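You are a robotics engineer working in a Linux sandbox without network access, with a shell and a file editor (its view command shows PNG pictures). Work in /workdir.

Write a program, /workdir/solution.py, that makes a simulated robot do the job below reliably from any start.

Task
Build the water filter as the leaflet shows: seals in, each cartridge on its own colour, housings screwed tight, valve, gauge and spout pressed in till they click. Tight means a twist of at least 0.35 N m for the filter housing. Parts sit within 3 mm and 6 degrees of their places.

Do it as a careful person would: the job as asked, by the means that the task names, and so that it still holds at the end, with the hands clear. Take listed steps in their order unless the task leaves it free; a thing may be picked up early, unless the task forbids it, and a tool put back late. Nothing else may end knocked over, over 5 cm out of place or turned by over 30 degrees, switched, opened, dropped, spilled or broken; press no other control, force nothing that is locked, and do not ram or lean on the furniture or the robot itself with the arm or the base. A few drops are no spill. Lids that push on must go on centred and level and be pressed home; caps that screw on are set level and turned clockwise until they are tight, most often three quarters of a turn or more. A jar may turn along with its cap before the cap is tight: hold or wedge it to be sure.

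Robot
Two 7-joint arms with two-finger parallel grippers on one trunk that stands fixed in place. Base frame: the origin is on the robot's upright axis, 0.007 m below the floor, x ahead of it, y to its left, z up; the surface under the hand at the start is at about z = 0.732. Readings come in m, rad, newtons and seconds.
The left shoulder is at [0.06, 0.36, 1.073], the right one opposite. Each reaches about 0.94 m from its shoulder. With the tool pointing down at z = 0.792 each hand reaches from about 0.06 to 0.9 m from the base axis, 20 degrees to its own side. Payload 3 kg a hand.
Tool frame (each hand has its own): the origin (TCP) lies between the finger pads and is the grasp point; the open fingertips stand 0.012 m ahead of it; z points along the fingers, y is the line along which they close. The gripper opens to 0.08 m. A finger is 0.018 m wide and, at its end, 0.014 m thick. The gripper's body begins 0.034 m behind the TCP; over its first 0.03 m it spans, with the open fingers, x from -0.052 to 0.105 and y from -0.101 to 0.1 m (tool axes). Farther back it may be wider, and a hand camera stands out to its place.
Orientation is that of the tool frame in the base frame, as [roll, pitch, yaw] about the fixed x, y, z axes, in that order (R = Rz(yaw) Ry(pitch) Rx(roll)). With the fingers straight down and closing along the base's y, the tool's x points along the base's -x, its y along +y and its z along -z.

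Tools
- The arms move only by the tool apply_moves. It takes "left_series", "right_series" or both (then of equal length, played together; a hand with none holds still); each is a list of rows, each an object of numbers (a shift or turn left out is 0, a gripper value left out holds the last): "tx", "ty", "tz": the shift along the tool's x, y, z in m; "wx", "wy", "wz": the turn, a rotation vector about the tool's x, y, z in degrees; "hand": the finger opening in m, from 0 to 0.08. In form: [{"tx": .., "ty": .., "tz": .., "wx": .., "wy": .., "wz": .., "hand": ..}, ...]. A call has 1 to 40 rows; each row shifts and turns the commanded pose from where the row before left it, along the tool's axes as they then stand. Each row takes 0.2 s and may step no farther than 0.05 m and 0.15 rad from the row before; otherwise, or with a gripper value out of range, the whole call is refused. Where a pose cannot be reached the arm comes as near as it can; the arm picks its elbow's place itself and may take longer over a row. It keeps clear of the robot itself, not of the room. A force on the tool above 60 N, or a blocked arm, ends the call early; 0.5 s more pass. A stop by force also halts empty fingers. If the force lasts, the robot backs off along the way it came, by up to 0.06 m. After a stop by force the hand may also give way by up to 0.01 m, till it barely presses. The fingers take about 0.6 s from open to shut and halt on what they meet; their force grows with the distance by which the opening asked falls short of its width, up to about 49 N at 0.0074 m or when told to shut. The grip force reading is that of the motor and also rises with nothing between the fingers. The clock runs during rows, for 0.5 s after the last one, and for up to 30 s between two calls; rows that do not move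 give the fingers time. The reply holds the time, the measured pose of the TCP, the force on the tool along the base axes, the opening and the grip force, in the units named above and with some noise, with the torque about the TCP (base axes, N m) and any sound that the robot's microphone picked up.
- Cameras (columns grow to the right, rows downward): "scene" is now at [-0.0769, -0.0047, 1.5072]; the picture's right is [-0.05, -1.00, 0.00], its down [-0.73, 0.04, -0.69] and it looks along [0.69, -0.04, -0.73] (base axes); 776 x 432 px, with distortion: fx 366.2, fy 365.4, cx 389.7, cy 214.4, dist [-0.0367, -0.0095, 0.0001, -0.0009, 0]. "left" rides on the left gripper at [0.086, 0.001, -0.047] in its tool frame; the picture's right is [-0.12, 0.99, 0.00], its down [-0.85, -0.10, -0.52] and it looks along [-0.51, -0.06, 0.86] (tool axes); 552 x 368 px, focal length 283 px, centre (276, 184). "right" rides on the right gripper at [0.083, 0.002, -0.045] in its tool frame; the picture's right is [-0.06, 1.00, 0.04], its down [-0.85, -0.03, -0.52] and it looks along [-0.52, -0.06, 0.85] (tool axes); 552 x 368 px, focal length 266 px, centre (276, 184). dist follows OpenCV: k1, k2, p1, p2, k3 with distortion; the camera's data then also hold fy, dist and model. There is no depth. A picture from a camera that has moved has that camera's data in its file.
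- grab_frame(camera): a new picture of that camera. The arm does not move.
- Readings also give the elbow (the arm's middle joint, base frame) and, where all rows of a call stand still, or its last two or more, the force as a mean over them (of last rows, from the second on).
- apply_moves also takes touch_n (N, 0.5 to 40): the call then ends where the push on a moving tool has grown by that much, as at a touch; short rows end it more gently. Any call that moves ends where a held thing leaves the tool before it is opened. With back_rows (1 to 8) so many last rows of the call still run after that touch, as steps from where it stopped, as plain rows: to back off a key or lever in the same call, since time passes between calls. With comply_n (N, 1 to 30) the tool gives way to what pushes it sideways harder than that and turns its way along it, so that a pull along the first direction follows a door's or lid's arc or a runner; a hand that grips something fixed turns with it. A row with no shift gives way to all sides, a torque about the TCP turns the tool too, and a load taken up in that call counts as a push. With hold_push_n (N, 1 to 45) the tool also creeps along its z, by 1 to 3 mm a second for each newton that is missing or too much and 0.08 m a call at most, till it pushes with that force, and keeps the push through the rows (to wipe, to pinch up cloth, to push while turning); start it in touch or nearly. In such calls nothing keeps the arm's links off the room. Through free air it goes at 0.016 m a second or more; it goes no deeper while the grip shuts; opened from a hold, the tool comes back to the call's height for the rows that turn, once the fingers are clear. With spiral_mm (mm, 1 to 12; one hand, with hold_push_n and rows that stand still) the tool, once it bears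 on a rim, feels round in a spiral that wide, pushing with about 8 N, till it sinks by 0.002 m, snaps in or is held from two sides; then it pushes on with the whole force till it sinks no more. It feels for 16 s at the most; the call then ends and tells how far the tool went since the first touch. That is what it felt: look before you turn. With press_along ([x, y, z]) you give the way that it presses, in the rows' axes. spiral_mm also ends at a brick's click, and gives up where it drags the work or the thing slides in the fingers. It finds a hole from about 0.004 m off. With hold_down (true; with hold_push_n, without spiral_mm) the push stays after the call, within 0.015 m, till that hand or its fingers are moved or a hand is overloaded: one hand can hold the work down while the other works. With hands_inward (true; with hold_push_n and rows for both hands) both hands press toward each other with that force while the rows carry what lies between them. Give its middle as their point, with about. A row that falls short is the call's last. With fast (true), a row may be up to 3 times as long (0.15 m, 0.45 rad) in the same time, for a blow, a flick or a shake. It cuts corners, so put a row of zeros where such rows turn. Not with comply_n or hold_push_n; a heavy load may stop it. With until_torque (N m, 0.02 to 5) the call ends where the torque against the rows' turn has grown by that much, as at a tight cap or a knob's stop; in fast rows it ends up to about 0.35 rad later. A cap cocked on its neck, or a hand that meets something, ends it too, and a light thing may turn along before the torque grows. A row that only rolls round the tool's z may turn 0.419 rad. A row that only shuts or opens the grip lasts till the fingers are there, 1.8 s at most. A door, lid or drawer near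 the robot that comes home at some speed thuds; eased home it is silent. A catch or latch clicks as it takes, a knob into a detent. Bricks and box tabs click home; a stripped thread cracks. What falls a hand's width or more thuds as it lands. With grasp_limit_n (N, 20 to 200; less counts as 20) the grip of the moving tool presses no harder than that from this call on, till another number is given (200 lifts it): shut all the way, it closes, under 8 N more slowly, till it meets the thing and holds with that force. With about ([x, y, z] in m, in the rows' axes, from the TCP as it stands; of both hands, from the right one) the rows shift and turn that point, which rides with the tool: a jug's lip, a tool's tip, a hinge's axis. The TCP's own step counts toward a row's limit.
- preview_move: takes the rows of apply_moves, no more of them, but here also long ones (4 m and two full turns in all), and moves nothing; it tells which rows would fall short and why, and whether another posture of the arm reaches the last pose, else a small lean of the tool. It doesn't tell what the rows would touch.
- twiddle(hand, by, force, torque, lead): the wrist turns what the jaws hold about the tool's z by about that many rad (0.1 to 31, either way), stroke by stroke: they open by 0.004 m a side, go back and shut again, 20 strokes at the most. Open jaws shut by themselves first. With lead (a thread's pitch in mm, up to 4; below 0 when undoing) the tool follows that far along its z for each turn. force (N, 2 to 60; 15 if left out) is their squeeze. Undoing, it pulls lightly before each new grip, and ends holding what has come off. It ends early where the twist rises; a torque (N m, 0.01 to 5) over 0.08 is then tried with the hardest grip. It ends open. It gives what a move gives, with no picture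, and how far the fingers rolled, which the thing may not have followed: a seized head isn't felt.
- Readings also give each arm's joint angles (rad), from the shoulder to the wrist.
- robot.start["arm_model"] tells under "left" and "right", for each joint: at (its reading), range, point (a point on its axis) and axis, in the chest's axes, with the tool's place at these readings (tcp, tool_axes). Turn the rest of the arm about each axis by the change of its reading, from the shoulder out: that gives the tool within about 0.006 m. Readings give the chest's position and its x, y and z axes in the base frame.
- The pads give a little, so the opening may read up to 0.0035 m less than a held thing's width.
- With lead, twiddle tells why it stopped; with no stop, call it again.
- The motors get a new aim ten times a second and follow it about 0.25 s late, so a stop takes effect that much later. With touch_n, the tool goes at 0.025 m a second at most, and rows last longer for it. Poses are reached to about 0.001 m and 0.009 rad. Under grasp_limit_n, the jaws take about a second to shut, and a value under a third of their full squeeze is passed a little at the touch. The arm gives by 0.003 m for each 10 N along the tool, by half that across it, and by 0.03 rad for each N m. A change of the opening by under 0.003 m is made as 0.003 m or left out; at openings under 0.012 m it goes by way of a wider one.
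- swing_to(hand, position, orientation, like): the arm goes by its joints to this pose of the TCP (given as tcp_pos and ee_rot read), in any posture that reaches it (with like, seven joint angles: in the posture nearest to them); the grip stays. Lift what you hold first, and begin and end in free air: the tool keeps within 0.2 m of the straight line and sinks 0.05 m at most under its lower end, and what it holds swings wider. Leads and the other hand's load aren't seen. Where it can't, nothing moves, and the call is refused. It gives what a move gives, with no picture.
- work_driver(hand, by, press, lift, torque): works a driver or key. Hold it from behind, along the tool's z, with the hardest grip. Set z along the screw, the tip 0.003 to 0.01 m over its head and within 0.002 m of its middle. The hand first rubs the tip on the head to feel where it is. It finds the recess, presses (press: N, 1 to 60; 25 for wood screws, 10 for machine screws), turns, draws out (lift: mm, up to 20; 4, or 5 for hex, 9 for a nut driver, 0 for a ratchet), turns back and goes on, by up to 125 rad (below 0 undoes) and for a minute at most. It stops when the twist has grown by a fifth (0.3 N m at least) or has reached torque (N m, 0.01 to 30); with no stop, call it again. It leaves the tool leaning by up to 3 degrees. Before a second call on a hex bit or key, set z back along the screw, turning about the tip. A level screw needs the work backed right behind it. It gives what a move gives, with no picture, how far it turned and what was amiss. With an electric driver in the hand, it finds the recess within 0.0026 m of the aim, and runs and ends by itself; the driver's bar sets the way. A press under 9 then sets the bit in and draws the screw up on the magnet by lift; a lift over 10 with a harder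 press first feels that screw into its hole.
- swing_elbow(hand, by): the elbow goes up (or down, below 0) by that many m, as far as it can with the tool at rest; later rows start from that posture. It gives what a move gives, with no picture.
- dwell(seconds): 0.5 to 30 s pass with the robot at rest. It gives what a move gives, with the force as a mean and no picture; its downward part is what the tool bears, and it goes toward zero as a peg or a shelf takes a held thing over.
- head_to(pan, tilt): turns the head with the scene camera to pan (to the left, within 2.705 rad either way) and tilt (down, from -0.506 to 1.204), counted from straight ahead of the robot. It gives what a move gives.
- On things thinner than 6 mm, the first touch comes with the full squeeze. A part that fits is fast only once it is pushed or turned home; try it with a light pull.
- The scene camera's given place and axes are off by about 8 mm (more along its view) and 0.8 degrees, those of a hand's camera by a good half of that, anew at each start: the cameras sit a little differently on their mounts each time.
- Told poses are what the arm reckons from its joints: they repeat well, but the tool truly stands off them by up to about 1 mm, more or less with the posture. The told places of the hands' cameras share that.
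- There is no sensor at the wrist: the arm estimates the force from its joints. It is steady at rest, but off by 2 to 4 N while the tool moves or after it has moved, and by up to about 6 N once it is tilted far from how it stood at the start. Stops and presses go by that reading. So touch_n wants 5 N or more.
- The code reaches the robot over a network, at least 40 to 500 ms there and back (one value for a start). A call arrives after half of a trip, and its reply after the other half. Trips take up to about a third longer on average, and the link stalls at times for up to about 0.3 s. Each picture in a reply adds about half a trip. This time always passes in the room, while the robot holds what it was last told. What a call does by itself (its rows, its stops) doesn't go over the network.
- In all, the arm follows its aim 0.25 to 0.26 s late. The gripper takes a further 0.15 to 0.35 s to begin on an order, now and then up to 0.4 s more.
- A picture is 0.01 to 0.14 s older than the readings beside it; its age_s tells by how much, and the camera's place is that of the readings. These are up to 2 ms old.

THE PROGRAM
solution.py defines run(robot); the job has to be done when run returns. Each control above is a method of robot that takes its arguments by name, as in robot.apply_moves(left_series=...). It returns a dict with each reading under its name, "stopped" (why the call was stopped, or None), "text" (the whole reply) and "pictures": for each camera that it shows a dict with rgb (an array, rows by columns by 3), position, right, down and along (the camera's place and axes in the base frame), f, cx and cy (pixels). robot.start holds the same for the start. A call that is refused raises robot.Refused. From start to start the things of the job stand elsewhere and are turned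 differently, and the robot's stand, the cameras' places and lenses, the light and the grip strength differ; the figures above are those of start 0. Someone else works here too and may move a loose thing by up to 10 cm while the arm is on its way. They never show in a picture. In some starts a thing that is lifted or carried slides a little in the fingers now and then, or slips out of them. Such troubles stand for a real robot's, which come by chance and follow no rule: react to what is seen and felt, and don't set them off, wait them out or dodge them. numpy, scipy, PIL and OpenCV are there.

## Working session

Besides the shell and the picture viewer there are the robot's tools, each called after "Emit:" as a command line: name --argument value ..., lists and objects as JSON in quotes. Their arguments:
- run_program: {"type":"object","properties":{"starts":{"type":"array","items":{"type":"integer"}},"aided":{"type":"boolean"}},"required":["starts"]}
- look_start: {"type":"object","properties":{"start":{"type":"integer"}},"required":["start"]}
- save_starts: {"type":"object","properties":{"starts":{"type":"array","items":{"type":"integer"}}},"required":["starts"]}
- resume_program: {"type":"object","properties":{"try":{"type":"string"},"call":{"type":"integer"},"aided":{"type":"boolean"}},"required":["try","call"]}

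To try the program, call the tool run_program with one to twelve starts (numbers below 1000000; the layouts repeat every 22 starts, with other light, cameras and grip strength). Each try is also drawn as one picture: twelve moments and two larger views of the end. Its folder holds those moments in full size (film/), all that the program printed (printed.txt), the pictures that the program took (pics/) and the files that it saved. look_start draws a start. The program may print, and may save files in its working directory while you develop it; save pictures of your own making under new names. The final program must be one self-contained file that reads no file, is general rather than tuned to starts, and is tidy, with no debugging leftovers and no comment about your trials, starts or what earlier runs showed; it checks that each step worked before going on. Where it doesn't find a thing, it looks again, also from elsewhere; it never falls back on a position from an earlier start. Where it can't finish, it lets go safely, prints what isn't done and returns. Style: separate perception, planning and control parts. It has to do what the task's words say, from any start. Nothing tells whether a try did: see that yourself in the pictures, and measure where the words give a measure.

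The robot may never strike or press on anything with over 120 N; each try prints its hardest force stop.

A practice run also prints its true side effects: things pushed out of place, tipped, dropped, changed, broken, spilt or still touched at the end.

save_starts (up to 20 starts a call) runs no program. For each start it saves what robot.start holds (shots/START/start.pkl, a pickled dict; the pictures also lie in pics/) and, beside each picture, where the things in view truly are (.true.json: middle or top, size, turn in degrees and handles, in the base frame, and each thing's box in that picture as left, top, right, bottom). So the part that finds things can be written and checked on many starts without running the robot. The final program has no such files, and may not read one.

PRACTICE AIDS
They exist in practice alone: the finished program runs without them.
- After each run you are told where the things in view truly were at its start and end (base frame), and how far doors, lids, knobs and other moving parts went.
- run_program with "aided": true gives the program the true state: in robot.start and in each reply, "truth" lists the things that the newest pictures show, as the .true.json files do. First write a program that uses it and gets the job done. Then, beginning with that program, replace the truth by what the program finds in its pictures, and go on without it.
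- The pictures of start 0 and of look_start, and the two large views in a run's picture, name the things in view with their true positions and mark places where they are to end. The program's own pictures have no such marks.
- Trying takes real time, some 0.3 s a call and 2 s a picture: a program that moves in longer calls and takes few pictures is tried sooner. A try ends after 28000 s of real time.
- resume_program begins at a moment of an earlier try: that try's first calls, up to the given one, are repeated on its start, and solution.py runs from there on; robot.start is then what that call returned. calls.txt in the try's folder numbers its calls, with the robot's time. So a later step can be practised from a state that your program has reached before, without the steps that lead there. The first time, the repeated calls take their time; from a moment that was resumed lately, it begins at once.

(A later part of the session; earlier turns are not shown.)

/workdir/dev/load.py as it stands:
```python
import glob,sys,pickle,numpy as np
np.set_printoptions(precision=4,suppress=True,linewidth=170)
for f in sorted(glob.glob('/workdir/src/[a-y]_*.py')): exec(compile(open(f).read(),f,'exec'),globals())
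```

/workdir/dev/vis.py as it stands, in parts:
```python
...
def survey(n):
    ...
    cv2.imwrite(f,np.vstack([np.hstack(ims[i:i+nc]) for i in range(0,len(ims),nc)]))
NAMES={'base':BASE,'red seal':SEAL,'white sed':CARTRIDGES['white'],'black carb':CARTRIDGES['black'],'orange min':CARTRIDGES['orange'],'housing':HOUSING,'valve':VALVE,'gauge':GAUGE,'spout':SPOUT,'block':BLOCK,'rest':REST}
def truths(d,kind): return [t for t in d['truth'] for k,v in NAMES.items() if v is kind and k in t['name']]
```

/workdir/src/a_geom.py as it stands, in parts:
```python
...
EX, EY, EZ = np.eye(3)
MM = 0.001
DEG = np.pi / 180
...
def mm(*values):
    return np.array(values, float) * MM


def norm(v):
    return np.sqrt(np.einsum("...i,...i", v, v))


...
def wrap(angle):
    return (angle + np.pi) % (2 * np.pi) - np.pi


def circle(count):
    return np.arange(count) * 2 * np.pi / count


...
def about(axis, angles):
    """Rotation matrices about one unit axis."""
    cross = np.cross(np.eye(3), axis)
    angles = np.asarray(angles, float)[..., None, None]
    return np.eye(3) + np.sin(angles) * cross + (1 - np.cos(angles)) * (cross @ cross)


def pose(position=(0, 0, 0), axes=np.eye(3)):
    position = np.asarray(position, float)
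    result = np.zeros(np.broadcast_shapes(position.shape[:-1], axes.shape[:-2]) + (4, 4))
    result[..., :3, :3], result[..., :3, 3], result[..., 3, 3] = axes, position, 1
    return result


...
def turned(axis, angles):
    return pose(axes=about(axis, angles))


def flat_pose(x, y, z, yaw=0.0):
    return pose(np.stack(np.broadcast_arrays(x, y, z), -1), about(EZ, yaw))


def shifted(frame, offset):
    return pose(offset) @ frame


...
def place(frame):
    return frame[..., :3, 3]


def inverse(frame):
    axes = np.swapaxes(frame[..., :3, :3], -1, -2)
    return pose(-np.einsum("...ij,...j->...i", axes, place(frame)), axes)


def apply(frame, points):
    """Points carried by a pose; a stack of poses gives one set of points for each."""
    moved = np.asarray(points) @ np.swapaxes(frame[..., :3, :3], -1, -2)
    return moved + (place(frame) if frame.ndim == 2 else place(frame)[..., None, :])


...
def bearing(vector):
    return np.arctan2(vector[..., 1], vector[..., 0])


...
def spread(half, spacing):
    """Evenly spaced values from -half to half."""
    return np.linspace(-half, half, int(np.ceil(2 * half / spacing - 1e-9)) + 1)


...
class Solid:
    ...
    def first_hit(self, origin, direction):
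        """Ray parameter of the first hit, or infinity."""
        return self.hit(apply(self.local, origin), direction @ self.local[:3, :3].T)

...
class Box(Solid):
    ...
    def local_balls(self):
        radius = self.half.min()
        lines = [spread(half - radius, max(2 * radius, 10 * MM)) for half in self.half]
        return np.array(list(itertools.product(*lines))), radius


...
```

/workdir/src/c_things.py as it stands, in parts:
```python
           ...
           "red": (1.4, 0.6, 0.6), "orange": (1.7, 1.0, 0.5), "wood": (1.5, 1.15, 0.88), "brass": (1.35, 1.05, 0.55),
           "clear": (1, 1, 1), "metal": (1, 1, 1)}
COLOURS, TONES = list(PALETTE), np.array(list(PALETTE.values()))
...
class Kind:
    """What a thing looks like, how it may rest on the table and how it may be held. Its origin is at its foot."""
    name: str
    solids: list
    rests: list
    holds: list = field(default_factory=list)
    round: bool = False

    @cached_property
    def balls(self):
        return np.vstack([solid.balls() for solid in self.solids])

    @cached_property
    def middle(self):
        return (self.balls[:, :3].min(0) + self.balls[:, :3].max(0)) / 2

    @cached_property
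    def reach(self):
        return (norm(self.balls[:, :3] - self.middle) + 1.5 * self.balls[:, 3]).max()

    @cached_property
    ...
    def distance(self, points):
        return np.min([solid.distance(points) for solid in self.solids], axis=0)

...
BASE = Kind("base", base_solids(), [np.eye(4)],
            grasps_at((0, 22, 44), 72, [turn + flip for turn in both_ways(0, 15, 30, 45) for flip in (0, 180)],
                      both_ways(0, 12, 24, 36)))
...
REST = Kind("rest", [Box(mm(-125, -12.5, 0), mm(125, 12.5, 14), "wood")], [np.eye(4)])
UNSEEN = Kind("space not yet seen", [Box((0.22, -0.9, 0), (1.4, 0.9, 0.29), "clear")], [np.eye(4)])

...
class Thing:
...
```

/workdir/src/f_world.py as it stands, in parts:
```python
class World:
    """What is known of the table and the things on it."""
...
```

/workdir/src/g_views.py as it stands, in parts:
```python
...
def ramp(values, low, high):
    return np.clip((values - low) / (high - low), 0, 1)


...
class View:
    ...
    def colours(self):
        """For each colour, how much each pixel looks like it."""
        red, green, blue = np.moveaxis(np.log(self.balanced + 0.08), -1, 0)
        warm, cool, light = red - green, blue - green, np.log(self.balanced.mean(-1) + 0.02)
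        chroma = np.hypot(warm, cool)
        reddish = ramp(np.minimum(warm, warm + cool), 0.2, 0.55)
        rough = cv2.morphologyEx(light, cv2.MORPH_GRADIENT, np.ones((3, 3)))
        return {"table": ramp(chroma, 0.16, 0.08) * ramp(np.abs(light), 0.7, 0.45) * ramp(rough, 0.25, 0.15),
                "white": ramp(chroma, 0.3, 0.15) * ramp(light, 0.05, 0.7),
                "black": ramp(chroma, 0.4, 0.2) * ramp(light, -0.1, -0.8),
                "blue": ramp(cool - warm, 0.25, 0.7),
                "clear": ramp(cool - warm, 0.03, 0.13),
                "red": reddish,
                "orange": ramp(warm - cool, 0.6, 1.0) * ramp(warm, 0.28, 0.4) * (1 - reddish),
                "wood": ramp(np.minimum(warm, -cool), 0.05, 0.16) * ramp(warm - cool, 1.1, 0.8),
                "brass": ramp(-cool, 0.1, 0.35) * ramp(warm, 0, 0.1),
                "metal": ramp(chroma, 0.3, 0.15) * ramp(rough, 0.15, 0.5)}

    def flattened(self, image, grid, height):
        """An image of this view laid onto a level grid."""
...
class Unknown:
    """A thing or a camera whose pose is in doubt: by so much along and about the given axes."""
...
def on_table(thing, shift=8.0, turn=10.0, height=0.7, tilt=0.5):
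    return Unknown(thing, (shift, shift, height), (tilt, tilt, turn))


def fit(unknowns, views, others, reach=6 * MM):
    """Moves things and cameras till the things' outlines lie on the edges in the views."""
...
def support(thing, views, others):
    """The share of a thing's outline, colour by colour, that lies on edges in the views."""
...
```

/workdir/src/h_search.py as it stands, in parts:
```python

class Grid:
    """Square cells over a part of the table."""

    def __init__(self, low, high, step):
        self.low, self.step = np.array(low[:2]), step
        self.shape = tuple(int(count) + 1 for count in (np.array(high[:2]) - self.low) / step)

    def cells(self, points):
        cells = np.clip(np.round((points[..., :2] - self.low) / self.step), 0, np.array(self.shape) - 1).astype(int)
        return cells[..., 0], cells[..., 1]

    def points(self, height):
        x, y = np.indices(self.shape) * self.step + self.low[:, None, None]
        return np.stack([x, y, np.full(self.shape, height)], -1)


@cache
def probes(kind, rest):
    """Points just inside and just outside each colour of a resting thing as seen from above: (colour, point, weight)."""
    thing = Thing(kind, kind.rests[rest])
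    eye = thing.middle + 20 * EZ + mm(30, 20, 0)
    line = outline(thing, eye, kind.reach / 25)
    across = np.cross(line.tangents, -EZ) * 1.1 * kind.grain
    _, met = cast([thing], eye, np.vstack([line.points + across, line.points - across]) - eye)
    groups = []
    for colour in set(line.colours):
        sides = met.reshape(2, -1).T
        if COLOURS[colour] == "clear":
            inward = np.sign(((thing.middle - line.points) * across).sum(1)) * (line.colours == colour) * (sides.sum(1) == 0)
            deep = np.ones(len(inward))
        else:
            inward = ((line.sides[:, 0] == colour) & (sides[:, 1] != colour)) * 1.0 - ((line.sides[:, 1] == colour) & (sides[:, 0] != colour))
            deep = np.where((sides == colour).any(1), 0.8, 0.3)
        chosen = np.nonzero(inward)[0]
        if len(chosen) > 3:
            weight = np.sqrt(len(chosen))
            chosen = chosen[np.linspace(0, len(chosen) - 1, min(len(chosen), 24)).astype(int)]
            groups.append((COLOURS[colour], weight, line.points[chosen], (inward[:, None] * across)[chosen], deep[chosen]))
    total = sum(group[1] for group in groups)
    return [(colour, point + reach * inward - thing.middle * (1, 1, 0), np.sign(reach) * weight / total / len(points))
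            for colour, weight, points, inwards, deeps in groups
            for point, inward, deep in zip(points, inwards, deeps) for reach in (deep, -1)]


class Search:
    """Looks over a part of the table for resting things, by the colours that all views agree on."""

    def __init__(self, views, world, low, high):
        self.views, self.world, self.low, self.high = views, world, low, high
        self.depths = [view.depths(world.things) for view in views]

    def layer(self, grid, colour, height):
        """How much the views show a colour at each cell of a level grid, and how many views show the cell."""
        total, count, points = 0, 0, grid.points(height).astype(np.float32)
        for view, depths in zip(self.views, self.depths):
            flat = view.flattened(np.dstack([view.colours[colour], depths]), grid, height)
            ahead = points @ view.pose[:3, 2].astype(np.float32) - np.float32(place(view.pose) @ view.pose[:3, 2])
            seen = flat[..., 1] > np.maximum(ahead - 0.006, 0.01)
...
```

```bash
cd /workdir && python - <<'E'
p='/workdir/src/h_search.py'; s=open(p).read()
a=s.index("@cache\ndef probes"); 
s=s[:a]+'''@cache
def probes(kind, rest):
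    """For each colour of a resting thing: its weight, points within it and points just beside it."""
    frame, half = kind.rests[rest], kind.reach + 3 * kind.grain
    cells = Grid((-half, -half), (half, half), kind.grain / 3).points(0)
    tops, feet = (np.array([side - side * solid.first_hit(apply(inverse(frame), cells + side * EZ), -side * frame[2, :3])
                            for solid in kind.solids]) for side in (1, -1))
    uppermost = np.where(np.isfinite(tops.max(0)), tops.argmax(0), -1)
    groups = []
    for colour in sorted({solid.colour for solid in kind.solids}):
        patch = np.isin(uppermost, [index for index, solid in enumerate(kind.solids) if solid.colour == colour])
        depth = ndimage.distance_transform_edt(patch)
        if depth.max() < 2:
            continue
        distance, nearest = ndimage.distance_transform_edt(~patch, return_indices=True)
        sets = []
        for zone in (depth >= min(depth.max(), 2), (distance >= 3) & (distance <= 5)):
            chosen = np.random.default_rng(0).permutation(np.argwhere(zone))[:PROBES].T
            owners = tuple(nearest[:, chosen[0], chosen[1]])
            top, foot = (heights[(uppermost[owners], *owners)] for heights in (tops, feet))
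            shares = np.resize((0.95, 0.5, 0.75, 0.25), len(top))
            sets.append(cells[tuple(chosen)] + (foot + shares * (top - foot))[:, None] * EZ)
        groups.append((colour, patch.sum() ** 0.25, *sets))
    return groups


class Search:
    """Looks over a part of the table for resting things, by the colours that all views agree on."""

    def __init__(self, views, world, low, high):
        self.views, self.world, self.low, self.high = views, world, low, high
        self.depths = [view.depths(world.things) for view in views]

    def layers(self, grid, colour, height):
        """For each view, how much it shows a colour at each cell of a level grid and whether it shows the cell at all."""
        points = grid.points(height).astype(np.float32)
        for view, depths in zip(self.views, self.depths):
            flat = view.flattened(np.dstack([view.colours[colour], depths]), grid, height)
            ahead = points @ view.pose[:3, 2].astype(np.float32) - np.float32(place(view.pose) @ view.pose[:3, 2])
            yield flat[..., 0], flat[..., 1] > np.maximum(ahead - 0.006, 0.01)

    def agreement(self, grid, colour, height):
        values, seen = map(np.array, zip(*self.layers(grid, colour, height)))
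        count = seen.sum(0, dtype=np.float32)
        mean = np.exp((np.log(values + 0.15) * seen).sum(0) / np.maximum(count, 1)) - 0.15
        return mean * count / (count + 0.4), (count > 0).astype(np.float32)

    def candidates(self, kind, count):
        """The likeliest poses of a kind, among all ways in which it may rest."""
        grid, found = Grid(self.low, self.high, kind.grain), []
        rim, (lines, columns) = int(1.5 * kind.reach / grid.step) + 5, grid.shape

        @cache
        def layer(colour, level):
            value, seen = (np.pad(part, rim) for part in self.agreement(grid, colour, self.world.table + 2 * grid.step * level))
            return value + 0.15 * (1 - seen)

        def mean(colour, points, yaw):
            total = np.zeros(grid.shape, np.float32)
            for line, column, level in np.round(points @ about(EZ, yaw).T / grid.step / (1, 1, 2) + (rim, rim, 0)).astype(int):
                total += layer(colour, level)[line:line + lines, column:column + columns]
            return total / len(points)

        for index, rest in enumerate(kind.rests):
            yaws = circle(1 if kind.round and abs(rest[2, 2]) > 0.99 else min(int(3 * kind.reach / grid.step), 72))
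            groups = probes(kind, index)
            scores = np.array([sum(weight * np.log(np.maximum(mean(colour, inner, yaw) - mean(colour, outer, yaw), 0) + 0.1)
                                   for colour, weight, inner, outer in groups) for yaw in yaws], np.float32)
            best = np.exp(scores.max(0) / sum(group[1] for group in groups)) - 0.1
            peaks = np.argwhere((best == ndimage.maximum_filter(best, int(0.8 * kind.reach / grid.step) | 1)) & (best > 0.06))
            for line, column in peaks:
                spot = grid.low + grid.step * np.array([line, column])
                found.append((best[line, column], flat_pose(*spot, self.world.table, yaws[scores[:, line, column].argmax()]) @ rest))
        return sorted(found, key=lambda item: -item[0])[:count]
'''
s=s.replace('''

class Grid:''','''

PROBES = 24


class Grid:''',1)
open(p,'w').write(s)
p='/workdir/src/c_things.py'; s=open(p).read()
s=s.replace('''    round: bool = False

''','''    round: bool = False
    bulk: list = field(default_factory=list)

    def __post_init__(self):
        self.rests = [shifted(rest, -apply(rest, self.middle) * (1, 1, 0)) for rest in self.rests]

''')
s=s.replace("return np.min([solid.distance(points) for solid in self.solids], axis=0)","return np.min([solid.distance(points) for solid in self.solids + self.bulk], axis=0)")
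s=s.replace('''UNSEEN =''','''LEAFLET = Kind("leaflet", [Box(mm(-210, 0, 0), mm(210, 2, 303), "white", pose(mm(0, -96, 1)) @ turned(EX, -29.5 * DEG)),
                           Box(mm(-210, -94, 0), mm(210, 96, 2), "white")], [np.eye(4)],
               bulk=[Box(mm(-140, -30, 0), mm(140, 0, 240), "white", pose(mm(0, 96, 0)) @ turned(EX, 10 * DEG))])
UNSEEN =''')
open(p,'w').write(s)
p='/workdir/src/a_geom.py'; s=open(p).read()
s=s.replace("lines = [spread(half - radius, max(2 * radius, 10 * MM)) for half in self.half]","lines = [spread(half - radius, max(2 * radius, 10 * MM, half / 5)) for half in self.half]")
open(p,'w').write(s)
E
cd dev; sed -i "s/'rest':REST}/'rest':REST,'leaflet':LEAFLET}/" vis.py; cat > p1.py <<'E'
from vis import *
for n in map(int,sys.argv[1:]):
    d,cams,views=survey(n); w=World(.727); t0=time.time()
    S=Search(views,w,(.22,-.85),(1.15,.85)); out=[]
    for kind,k in ((BASE,1),(LEAFLET,2)):
        t1=time.time(); c=S.candidates(kind,k+2); T=np.array([t['centre'] for t in truths(d,kind)]+[[9,9,9]])
        print(n,kind.name[:8].ljust(8),' '.join('%.2f:%3.0f'%(s,min(999,1e3*norm(T-apply(p,kind.middle)).min())) for s,p in c),'t%.1f'%(time.time()-t1),end=' | ')
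    print()
E
python p1.py $(seq 0 21)
```

```text
0 base     0.39:  3 0.17:440 0.16:615 t0.5 | 0 leaflet  0.44: 80 0.27:238 0.26:361 0.26:397 t0.1 | 
1 base     0.26: 15 0.15:436 0.15:668 t0.4 | 1 leaflet  0.46:999 0.31:999 0.22:999 0.17:999 t0.1 | 
2 base     0.36:  4 0.17:340 0.16:380 t0.4 | 2 leaflet  0.45: 56 0.42:424 0.35:815 0.32:397 t0.1 | 
3 base     0.48:  2 0.16:544 0.16:673 t0.4 | 3 leaflet  0.41: 89 0.37:625 0.35:759 0.32:999 t0.1 | 
4 base     0.35:  2 0.14:715 0.14:107 t0.4 | 4 leaflet  0.30: 11 0.29:542 0.24:339 0.24:285 t0.1 | 
5 base     0.23:  7 0.17:388 0.15:619 t0.4 | 5 leaflet  0.44: 70 0.33:372 0.29:486 0.16:675 t0.1 | 
6 base     0.42: 13 0.17:437 0.15:567 t0.4 | 6 leaflet  0.47:558 0.42:141 0.39: 11 0.28:286 t0.1 | 
7 base     0.37:  4 0.14:543 0.13:495 t0.4 | 7 leaflet  0.35:  6 0.34:307 0.30: 39 0.30:250 t0.1 | 
8 base     0.37:  7 0.22:642 0.17:750 t0.4 | 8 leaflet  0.45:  9 0.33:186 0.33:179 0.32:130 t0.1 | 
9 base     0.39:  5 0.18:650 0.17:267 t0.4 | 9 leaflet  0.51:  6 0.32:129 0.25:316 0.24:331 t0.1 | 
10 base     0.35: 14 0.15:393 0.15:392 t0.4 | 10 leaflet  0.45:999 0.30:999 0.29:999 0.17:999 t0.1 | 
11 base     0.28: 14 0.18:585 0.17:583 t0.4 | 11 leaflet  0.48:121 0.33:423 0.32:413 0.14:780 t0.1 | 
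12 base     0.27:  4 0.13:754 0.13:120 t0.3 | 12 leaflet  0.45: 46 0.37:480 0.23:511 0.22:485 t0.1 | 
13 base     0.41:  8 0.15:678 0.13:611 t0.4 | 13 leaflet  0.36: 99 0.31:359 0.30:153 0.28:323 t0.1 | 
14 base     0.32:  5 0.15:650 0.14:533 t0.4 | 14 leaflet  0.40: 36 0.30:448 0.22:514 0.17:840 t0.1 | 
15 base     0.36:  7 0.18:549 0.17:872 t0.4 | 15 leaflet  0.49:146 0.46: 29 0.44:447 0.42:485 t0.1 | 
16 base     0.30: 15 0.14:413 0.14:442 t0.4 | 16 leaflet  0.34:403 0.34: 33 0.22:525 0.21:451 t0.1 | 
17 base     0.47:  6 0.16:602 0.15:290 t0.4 | 17 leaflet  0.45: 78 0.43:116 0.37:288 0.32:383 t0.1 | 
18 base     0.31: 15 0.18:410 0.16:650 t0.4 | 18 leaflet  0.50: 22 0.33:376 0.27:407 0.22:999 t0.1 | 
19 base     0.39: 12 0.17:521 0.16:462 t0.4 | 19 leaflet  0.40: 45 0.36:171 0.35:306 0.32:306 t0.1 | 
20 base     0.26:  7 0.16:562 0.15:635 t0.4 | 20 leaflet  0.44:  5 0.28:527 0.25:537 0.20:478 t0.1 | 
21 base     0.40:  6 0.19:737 0.16:106 t0.4 | 21 leaflet  0.39: 65 0.24:499 0.20:516 0.18:290 t0.1 | 
```

```bash
cd /workdir && python - <<'E'
p='/workdir/src/h_search.py'; s=open(p).read()
a=s.index("            best = np.exp(scores.max(0)")
s=s[:a]+'''            scores = np.exp(scores / sum(group[1] for group in groups)) - 0.1
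            apart = int(0.6 * kind.reach / grid.step) | 1
            tops = ndimage.maximum_filter(scores, (len(yaws) // 4 | 1, apart, apart), mode=("wrap", "nearest", "nearest"))
            for turn, *cell in np.argwhere((scores == tops) & (scores > max(0.06, 0.3 * scores.max()))):
                found.append((scores[turn][tuple(cell)], grid.low + grid.step * np.array(cell), yaws[turn], rest))
        return [(score, flat_pose(*spot, self.world.table, yaw) @ rest)
                for score, spot, yaw, rest in sorted(found, key=lambda item: -item[0])[:count]]
'''
s=s.replace("PROBES = 24","PROBES = 32")
open(p,'w').write(s)
p='/workdir/src/c_things.py'; s=open(p).read()
s=s.replace('303), "white"','303), "paper"').replace('96, 2), "white"','96, 2), "paper"').replace('240), "white"','240), "paper"')
s=s.replace('''           "clear": (1, 1, 1),''','''           "paper": (1.8, 1.75, 1.75), "clear": (1, 1, 1),''')
open(p,'w').write(s)
p='/workdir/src/g_views.py'; s=open(p).read()
s=s.replace('''        return {"table"''','''        white = ramp(chroma, 0.3, 0.15) * ramp(light, 0.05, 0.7)
        return {"table"''').replace('''"white": ramp(chroma, 0.3, 0.15) * ramp(light, 0.05, 0.7),''','''"white": white,
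                "paper": cv2.morphologyEx(white, cv2.MORPH_CLOSE, np.ones((15, 15))),''')
open(p,'w').write(s)
E
cd dev; cat > p2.py <<'E'
from vis import *
for n in map(int,sys.argv[1:]):
    d,cams,views=survey(n); w=World(.727); t0=time.time()
    S=Search(views,w,(.22,-.85),(1.15,.85))
    base=Thing(BASE,S.candidates(BASE,1)[0][1])
    fit([on_table(base,15,8,12)],views,[],15*MM)
    fit([on_table(base,15,8,12,.2)]+[Unknown(c,4,.4) for c in cams.values()],views,[],8*MM)
    tb=truths(d,BASE)[0]; w.table=base.pose[2,3]; w.things.append(base)
    print(n,'base',np.round(1e3*(apply(base.pose,mm(0,0,25))-tb['centre']),1),'%.2f'%support(base,views,[]),'t%.1f'%(time.time()-t0))
    S=Search(views,w,(.22,-.85),(1.15,.85)); T=truths(d,LEAFLET); out=[]
    for s,p in S.candidates(LEAFLET,8):
        t=Thing(LEAFLET,p); fit([on_table(t,40,10,1,.3)],views,w.things,30*MM)
        e=min([(norm(place(t.pose)[:2]-x['centre'][:2])+.2*abs(wrap(bearing(t.pose[:3,0])-x['yaw']*DEG))) for x in T]+[.999])
        out.append('%.2f/%.2f:%3.0f'%(s,support(t,views,w.things),e*1e3))
    print('   ',' '.join(out),'t%.1f'%(time.time()-t0))
E
python p2.py $(seq 0 10) > o1.txt & python p2.py $(seq 11 21) > o2.txt; wait; cat o1.txt o2.txt
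```

```text
0 base [-0.7  0.1 -3. ] 0.63 t1.2
    0.45/0.13:680 0.37/0.66:  1 0.30/0.06:892 0.28/0.09:591 0.27/0.08:901 0.21/0.07:999 0.21/0.10:566 0.21/0.09:559 t2.3
1 base [ 0.3 -0.5 -2.2] 0.68 t1.0
    0.55/0.37:999 0.44/0.11:999 0.32/0.11:999 0.27/0.14:999 0.24/0.13:999 0.23/0.08:999 0.22/0.10:999 0.21/0.11:999 t2.3
2 base [-2.4  3.2  0.2] 0.61 t1.1
    0.53/0.37:631 0.45/0.16:600 0.44/0.16:444 0.43/0.10:626 0.32/0.14:999 0.32/0.71:  5 0.31/0.15:839 0.31/0.09:451 t2.2
3 base [-1.   0.4 -0.2] 0.61 t1.1
    0.44/0.48:628 0.40/0.14:999 0.36/0.32:522 0.35/0.13:928 0.34/0.17:762 0.33/0.21:703 0.32/0.11:999 0.31/0.09:999 t1.7
4 base [ 0.4 -0.8  2. ] 0.45 t1.1
    0.33/0.12:633 0.30/0.12:999 0.29/0.11:999 0.27/0.56:  3 0.26/0.13:535 0.25/0.12:761 0.24/0.09:342 0.23/0.08:961 t2.3
5 base [ 1.9 -1.8  5.9] 0.47 t1.0
    0.44/0.51:664 0.39/0.63:  3 0.32/0.06:909 0.29/0.08:790 0.28/0.08:580 0.27/0.10:841 0.26/0.12:901 0.26/0.10:999 t1.9
6 base [ 0.6 -0.2 -0.9] 0.64 t1.1
    0.52/0.48:628 0.47/0.24:515 0.43/0.16:999 0.34/0.80:  1 0.30/0.09:907 0.29/0.10:285 0.29/0.12:390 0.27/0.09:321 t2.4
7 base [ 2.8 -0.3 -4.3] 0.61 t1.0
    0.43/0.67:  4 0.38/0.35: 98 0.37/0.12:849 0.32/0.11:429 0.31/0.34:661 0.28/0.16:270 0.26/0.14:584 0.25/0.20:252 t2.1
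8 base [0.3 1.6 1.2] 0.62 t1.1
    0.47/0.72:  2 0.37/0.49:628 0.32/0.22:245 0.31/0.11:366 0.30/0.07:701 0.30/0.08:650 0.30/0.11:255 0.28/0.13:414 t1.8
9 base [-0.3  0.5 -0.3] 0.63 t1.0
    0.52/0.74:  2 0.40/0.44:629 0.35/0.11:386 0.29/0.10:473 0.28/0.07:257 0.25/0.08:882 0.25/0.26:265 0.24/0.18:768 t2.1
10 base [0.5 1.2 1. ] 0.62 t1.1
    0.55/0.40:999 0.42/0.17:999 0.34/0.11:999 0.32/0.13:999 0.30/0.11:999 0.29/0.11:999 0.26/0.12:999 0.24/0.10:999 t2.1
11 base [-1.6  2.5 -0.8] 0.48 t1.2
    0.53/0.36:632 0.38/0.58:  5 0.33/0.12:874 0.33/0.11:642 0.32/0.12:299 0.24/0.12:798 0.23/0.10:980 0.22/0.20:756 t2.4
12 base [ 0.8 -0.9  1.7] 0.49 t0.9
    0.52/0.37:628 0.37/0.54:  3 0.35/0.14:938 0.32/0.33:479 0.31/0.08:370 0.31/0.14:835 0.30/0.18:476 0.28/0.11:658 t1.8
13 base [ 3.6 -1.1 -4. ] 0.64 t1.1
    0.34/0.32: 93 0.33/0.51:  4 0.33/0.13:740 0.29/0.11:370 0.29/0.11:525 0.28/0.09:924 0.27/0.17:388 0.27/0.11:978 t2.5
14 base [ 2.7 -0.4  3. ] 0.45 t1.0
    0.41/0.22:678 0.29/0.11:341 0.29/0.47:  6 0.27/0.08:520 0.25/0.05:999 0.23/0.10:810 0.22/0.09:999 0.21/0.04:999 t2.3
15 base [-0.8 -1.5  2. ] 0.60 t1.0
    0.55/0.47:629 0.44/0.15:543 0.42/0.14:712 0.39/0.22:999 0.38/0.19:124 0.34/0.14:563 0.34/0.14:483 0.34/0.75:  2 t1.9
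16 base [ 5.8 -4.6 -2.8] 0.50 t0.9
    0.37/0.12:609 0.36/0.48: 10 0.34/0.11:721 0.24/0.08:779 0.22/0.11:455 0.20/0.10:892 0.20/0.17:583 0.19/0.11:517 t1.8
17 base [-0.5 -0.3 -0.6] 0.64 t1.0
    0.52/0.50:629 0.41/0.12:528 0.37/0.14:401 0.36/0.83:  2 0.33/0.11:675 0.33/0.12:614 0.32/0.08:333 0.31/0.13:262 t2.1
18 base [-0.7 -0.   2. ] 0.54 t1.0
    0.53/0.27:632 0.30/0.11:326 0.29/0.12: 79 0.28/0.15:897 0.27/0.09:819 0.27/0.12:612 0.27/0.08:565 0.26/0.14:709 t2.1
19 base [ 1.9  0.  -0.4] 0.65 t1.0
    0.46/0.61:  3 0.42/0.44:628 0.34/0.13:193 0.33/0.08:871 0.32/0.13:729 0.32/0.10:399 0.31/0.15:265 0.30/0.33:120 t2.1
20 base [ 3.5 -1.6 -4.6] 0.60 t0.9
    0.52/0.55:  5 0.41/0.19:621 0.35/0.12:311 0.35/0.14:702 0.34/0.14:691 0.27/0.08:567 0.26/0.09:644 0.24/0.10:710 t1.9
21 base [-0.5 -1.4 -2.8] 0.67 t0.8
    0.49/0.14:563 0.36/0.76:  3 0.31/0.17:943 0.30/0.23:678 0.28/0.08:999 0.25/0.22:141 0.24/0.12:388 0.23/0.19:999 t1.6
```

```bash
cd /workdir && python - <<'E'
p='/workdir/src/h_search.py'; s=open(p).read()
s=s.replace('''        return mean * count / (count + 0.4), (count > 0).astype(np.float32)
''','''        trust = count / (count + 0.7)
        return np.dstack([mean * trust, trust])
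''')
s=s.replace('''            value, seen = (np.pad(part, rim) for part in self.agreement(grid, colour, self.world.table + 2 * grid.step * level))
            return value + 0.15 * (1 - seen)

        def mean(colour, points, yaw):
            total = np.zeros(grid.shape, np.float32)
''','''            return np.pad(self.agreement(grid, colour, self.world.table + 2 * grid.step * level), ((rim,), (rim,), (0,)))

        def mean(colour, points, yaw, unseen):
            total = np.zeros(grid.shape + (2,), np.float32)
''').replace("return total / len(points)","return (total[..., 0] + unseen * 0.15 * len(points)) / (total[..., 1] + 0.15 * len(points))")
s=s.replace("mean(colour, inner, yaw) - mean(colour, outer, yaw)","mean(colour, inner, yaw, 0) - mean(colour, outer, yaw, 0.3)")
open(p,'w').write(s)
E
cd dev; python - <<'E'
s=open('p2.py').read()
a=s.index("    S=Search(views,w,(.22,-.85),(1.15,.85)); T=")
s=s[:a]+'''    T=truths(d,LEAFLET)
    for rnd in range(3):
        S=Search(views,w,(.22,-.95),(1.2,.95)); out=[]
        for s,p in S.candidates(LEAFLET,5):
          t=Thing(LEAFLET,p)
          for flip in (0,1):
            t=Thing(LEAFLET,t.pose@turned(EZ,flip*np.pi)); fit([on_table(t,40,10,1,.3)],views,w.things,30*MM)
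            e=min([(norm(place(t.pose)[:2]-x['centre'][:2])+.2*abs(wrap(bearing(t.pose[:3,0])-x['yaw']*DEG))) for x in T]+[.999])
            out.append((support(t,views,w.things),s,e*1e3,t,flip))
        out.sort(key=lambda o:-o[0]); w.things.append(out[0][3])
        print('   ',' '.join('%.2f/%.2f:%3.0f'%o[:3]+'f'*o[4] for o in out[:4]),np.round(place(out[0][3].pose)[:2],2),round(bearing(out[0][3].pose[:3,0])/DEG),'t%.1f'%(time.time()-t0))
'''
s=s.replace("    print(n,'base'","    print(n,end=''); 0 and print(n,'base'")
open('p2.py','w').write(s)
E
python p2.py $(seq 0 10) > o1.txt & python p2.py $(seq 11 21) > o2.txt; wait; cat o1.txt o2.txt
```

```text
0    0.66/0.48:  1 0.58/0.48:628f 0.16/0.32:577 0.13/0.32:373f [1.02 0.13] -93 t2.3
    0.15/0.47:112 0.14/0.47: 95f 0.13/0.47:689 0.12/0.36:405 [0.99 0.09] -112 t3.3
    0.19/0.48: 92 0.17/0.34:569 0.15/0.51: 95f 0.14/0.51:686 [1.  0.1] -108 t4.4
1    0.72/0.40:999 0.72/0.48:999f 0.37/0.40:999f 0.37/0.48:999 [0.97 0.14] -95 t2.3
    0.72/0.65:999 0.41/0.65:999f 0.21/0.53:999 0.14/0.53:999 [0.97 0.14] -95 t3.5
    0.72/0.65:999 0.41/0.65:999f 0.21/0.53:999 0.14/0.53:999 [0.97 0.14] -95 t4.8
2    0.71/0.49:  5f 0.71/0.34:  5 0.39/0.34:631f 0.37/0.49:631 [0.93 0.15] -97 t2.3
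    0.71/0.60:  5 0.67/0.50:  7f 0.45/0.60:631f 0.15/0.51:544 [0.93 0.15] -97 t3.7
    0.71/0.60:  5 0.66/0.50:  7f 0.45/0.60:631f 0.15/0.51:544 [0.93 0.15] -97 t5.2
3    0.69/0.42:  1f 0.53/0.38:662f 0.47/0.42:628 0.43/0.38:999 [ 0.97 -0.24] -103 t2.1
    0.68/0.46:  1f 0.67/0.48:  1 0.57/0.48:628f 0.53/0.38:662f [ 0.97 -0.24] -103 t3.2
    0.70/0.48:  1 0.66/0.46:  1f 0.56/0.48:628f 0.53/0.38:662f [ 0.97 -0.24] -103 t4.3
4    0.15/0.27: 97f 0.14/0.28:999f 0.12/0.28:537 0.12/0.27:632 [ 0.97 -0.14] -88 t2.3
    0.67/0.36:  6 0.63/0.27:494 0.55/0.27:999f 0.31/0.36:630f [ 1.   -0.18] -104 t3.6
    0.67/0.36:  6 0.63/0.27:494 0.55/0.27:999f 0.33/0.36:630f [ 1.   -0.18] -104 t4.9
5    0.70/0.51:630f 0.63/0.43:  3f 0.63/0.51:  3 0.22/0.35:813f [0.98 0.04] 97 t2.3
    0.70/0.50:630f 0.63/0.43:  3f 0.61/0.50:  3 0.22/0.35:813f [0.98 0.04] 97 t3.5
    0.70/0.50:630f 0.64/0.43:  3f 0.61/0.50:  3 0.22/0.35:813f [0.98 0.04] 97 t4.8
6    0.80/0.48:  1f 0.80/0.36:  1 0.48/0.36:628f 0.48/0.48:628 [ 0.93 -0.17] -106 t2.6
    0.80/0.47:  1f 0.79/0.60:  1 0.56/0.60:628f 0.55/0.47:628 [ 0.93 -0.17] -106 t4.3
    0.80/0.47:  1f 0.79/0.60:  1 0.56/0.60:628f 0.55/0.47:628 [ 0.93 -0.17] -106 t6.1
7    0.68/0.28:  4f 0.67/0.39:  4 0.43/0.39:628f 0.38/0.28:635 [ 0.4  -0.15] 93 t2.6
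    0.71/0.47:  5 0.45/0.47:628f 0.35/0.42:107 0.28/0.42:732f [ 0.4  -0.14] 94 t4.3
    0.68/0.47:  4 0.36/0.47:629f 0.35/0.42:107 0.28/0.42:732f [ 0.4  -0.15] 94 t6.3
8    0.72/0.43:  2 0.49/0.43:628f 0.23/0.38:837 0.17/0.42:834f [ 0.42 -0.18] 95 t1.9
    0.74/0.50:  2 0.50/0.50:628f 0.23/0.38:837 0.17/0.42:834f [ 0.42 -0.18] 95 t2.6
    0.70/0.50:  3 0.50/0.50:628f 0.23/0.38:837 0.17/0.42:834f [ 0.42 -0.18] 95 t3.3
9    0.74/0.34:  2f 0.74/0.47:  2 0.43/0.34:629 0.43/0.47:629f [ 0.39 -0.16] 90 t2.2
    0.74/0.64:  2 0.49/0.64:629f 0.38/0.30:170 0.36/0.30:803f [ 0.39 -0.16] 90 t3.2
    0.74/0.64:  2 0.49/0.64:629f 0.38/0.30:170 0.36/0.30:803f [ 0.39 -0.16] 90 t4.2
10    0.74/0.36:999 0.74/0.48:999f 0.41/0.36:999f 0.41/0.48:999 [1.   0.09] -88 t2.4
    0.74/0.57:999 0.48/0.57:999f 0.15/0.36:999f 0.14/0.41:999f [1.   0.09] -88 t3.9
    0.74/0.57:999 0.48/0.57:999f 0.15/0.36:999f 0.14/0.41:999f [1.   0.09] -88 t5.5
11    0.58/0.47:  5f 0.58/0.34:  5 0.36/0.34:632f 0.35/0.47:632 [0.93 0.15] -87 t2.2
    0.58/0.59:  5 0.36/0.59:632f 0.23/0.34:700 0.18/0.34:800f [0.93 0.15] -87 t3.4
    0.58/0.59:  5 0.36/0.59:632f 0.23/0.34:700 0.18/0.34:800f [0.93 0.15] -87 t4.7
12    0.55/0.46:  3f 0.54/0.36:  3 0.37/0.46:628 0.36/0.36:627f [ 0.94 -0.07] -90 t2.1
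    0.62/0.56:  7 0.57/0.50:  7f 0.38/0.56:631f 0.21/0.50:624 [ 0.94 -0.07] -91 t3.2
    0.63/0.56:  6 0.56/0.50:  7f 0.37/0.56:631f 0.20/0.50:623 [ 0.94 -0.07] -91 t4.5
13    0.51/0.29:  4 0.50/0.29:630f 0.17/0.33:388 0.16/0.31:564f [ 0.54 -0.25] 106 t2.6
    0.43/0.45:630f 0.28/0.45: 20 0.18/0.34:392 0.15/0.34:999f [ 0.54 -0.24] -74 t4.3
    0.59/0.52:630f 0.50/0.52:  5 0.19/0.33:392 0.18/0.33:999f [ 0.54 -0.25] -74 t6.1
14    0.47/0.36:  6f 0.47/0.33:  6 0.29/0.36:627 0.27/0.33:629f [ 0.95 -0.  ] -87 t2.6
    0.52/0.45:  5 0.51/0.24:999f 0.49/0.24:581 0.29/0.45:630f [ 0.95 -0.  ] -86 t3.9
    0.52/0.45:  5 0.51/0.24:999f 0.49/0.24:581 0.29/0.45:630f [ 0.95 -0.  ] -86 t5.3
15    0.77/0.48:  2f 0.46/0.48:629 0.23/0.38:629f 0.20/0.38:999 [0.94 0.03] -87 t2.1
    0.76/0.63:  2 0.58/0.63:629f 0.19/0.51:583 0.16/0.43:413f [0.94 0.03] -87 t3.3
    0.76/0.63:  2 0.57/0.63:629f 0.19/0.51:583 0.16/0.43:412f [0.94 0.03] -87 t4.9
16    0.48/0.34: 10 0.30/0.34:634f 0.17/0.29:999f 0.17/0.29:583 [ 0.35 -0.19] 91 t2.1
    0.52/0.39:  7 0.36/0.39:632f 0.17/0.29:999f 0.17/0.29:583 [ 0.35 -0.2 ] 92 t3.1
    0.50/0.40:  9 0.30/0.40:630f 0.22/0.27:902f 0.17/0.29:999f [ 0.35 -0.19] 92 t4.4
17    0.84/0.48:  2f 0.83/0.34:  2 0.51/0.34:629f 0.50/0.48:629 [0.98 0.22] -72 t2.1
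    0.83/0.59:  2 0.56/0.59:629f 0.18/0.35:770f 0.16/0.35:780 [0.98 0.22] -72 t3.4
    0.83/0.59:  2 0.56/0.59:629f 0.18/0.35:770f 0.16/0.35:780 [0.98 0.22] -72 t4.9
18    0.52/0.49:  1f 0.51/0.33:  1 0.39/0.37:480f 0.36/0.36:491f [0.91 0.17] -90 t2.4
    0.54/0.60: 15 0.42/0.40:467 0.38/0.40:469f 0.30/0.60:631f [0.92 0.17] -88 t3.6
    0.44/0.60:  8 0.44/0.40:480f 0.37/0.40:479 0.28/0.36:172f [0.91 0.16] -89 t5.0
19    0.68/0.37:  3f 0.68/0.39:  3 0.61/0.37:867 0.61/0.42:  3 [ 0.56 -0.63] 103 t2.2
    0.61/0.37:867 0.61/0.42:  3 0.60/0.39:  3f 0.52/0.37:268f [ 0.32 -0.66] -78 t3.4
    0.61/0.35:867 0.61/0.42:  3 0.60/0.39:  3f 0.52/0.35:275f [ 0.32 -0.66] -78 t4.7
20    0.59/0.38:  5f 0.55/0.49:  5 0.39/0.49:630f 0.35/0.38:627 [ 0.34 -0.23] 94 t2.0
    0.60/0.55:  4 0.40/0.55:630f 0.35/0.33:475 0.21/0.33:480f [ 0.34 -0.23] 94 t2.8
    0.46/0.55:  5 0.32/0.31:476 0.31/0.55:629f 0.21/0.31:479f [ 0.34 -0.23] 95 t3.9
21    0.77/0.42:  3f 0.76/0.33:  3 0.37/0.33:626f 0.36/0.29:999f [0.9 0.1] -95 t1.8
    0.74/0.58:  3 0.42/0.58:626f 0.39/0.31:999f 0.29/0.31:462 [0.9 0.1] -95 t2.8
    0.74/0.58:  3 0.64/0.31:999f 0.38/0.58:627f 0.29/0.31:462 [0.9 0.1] -95 t3.9
```

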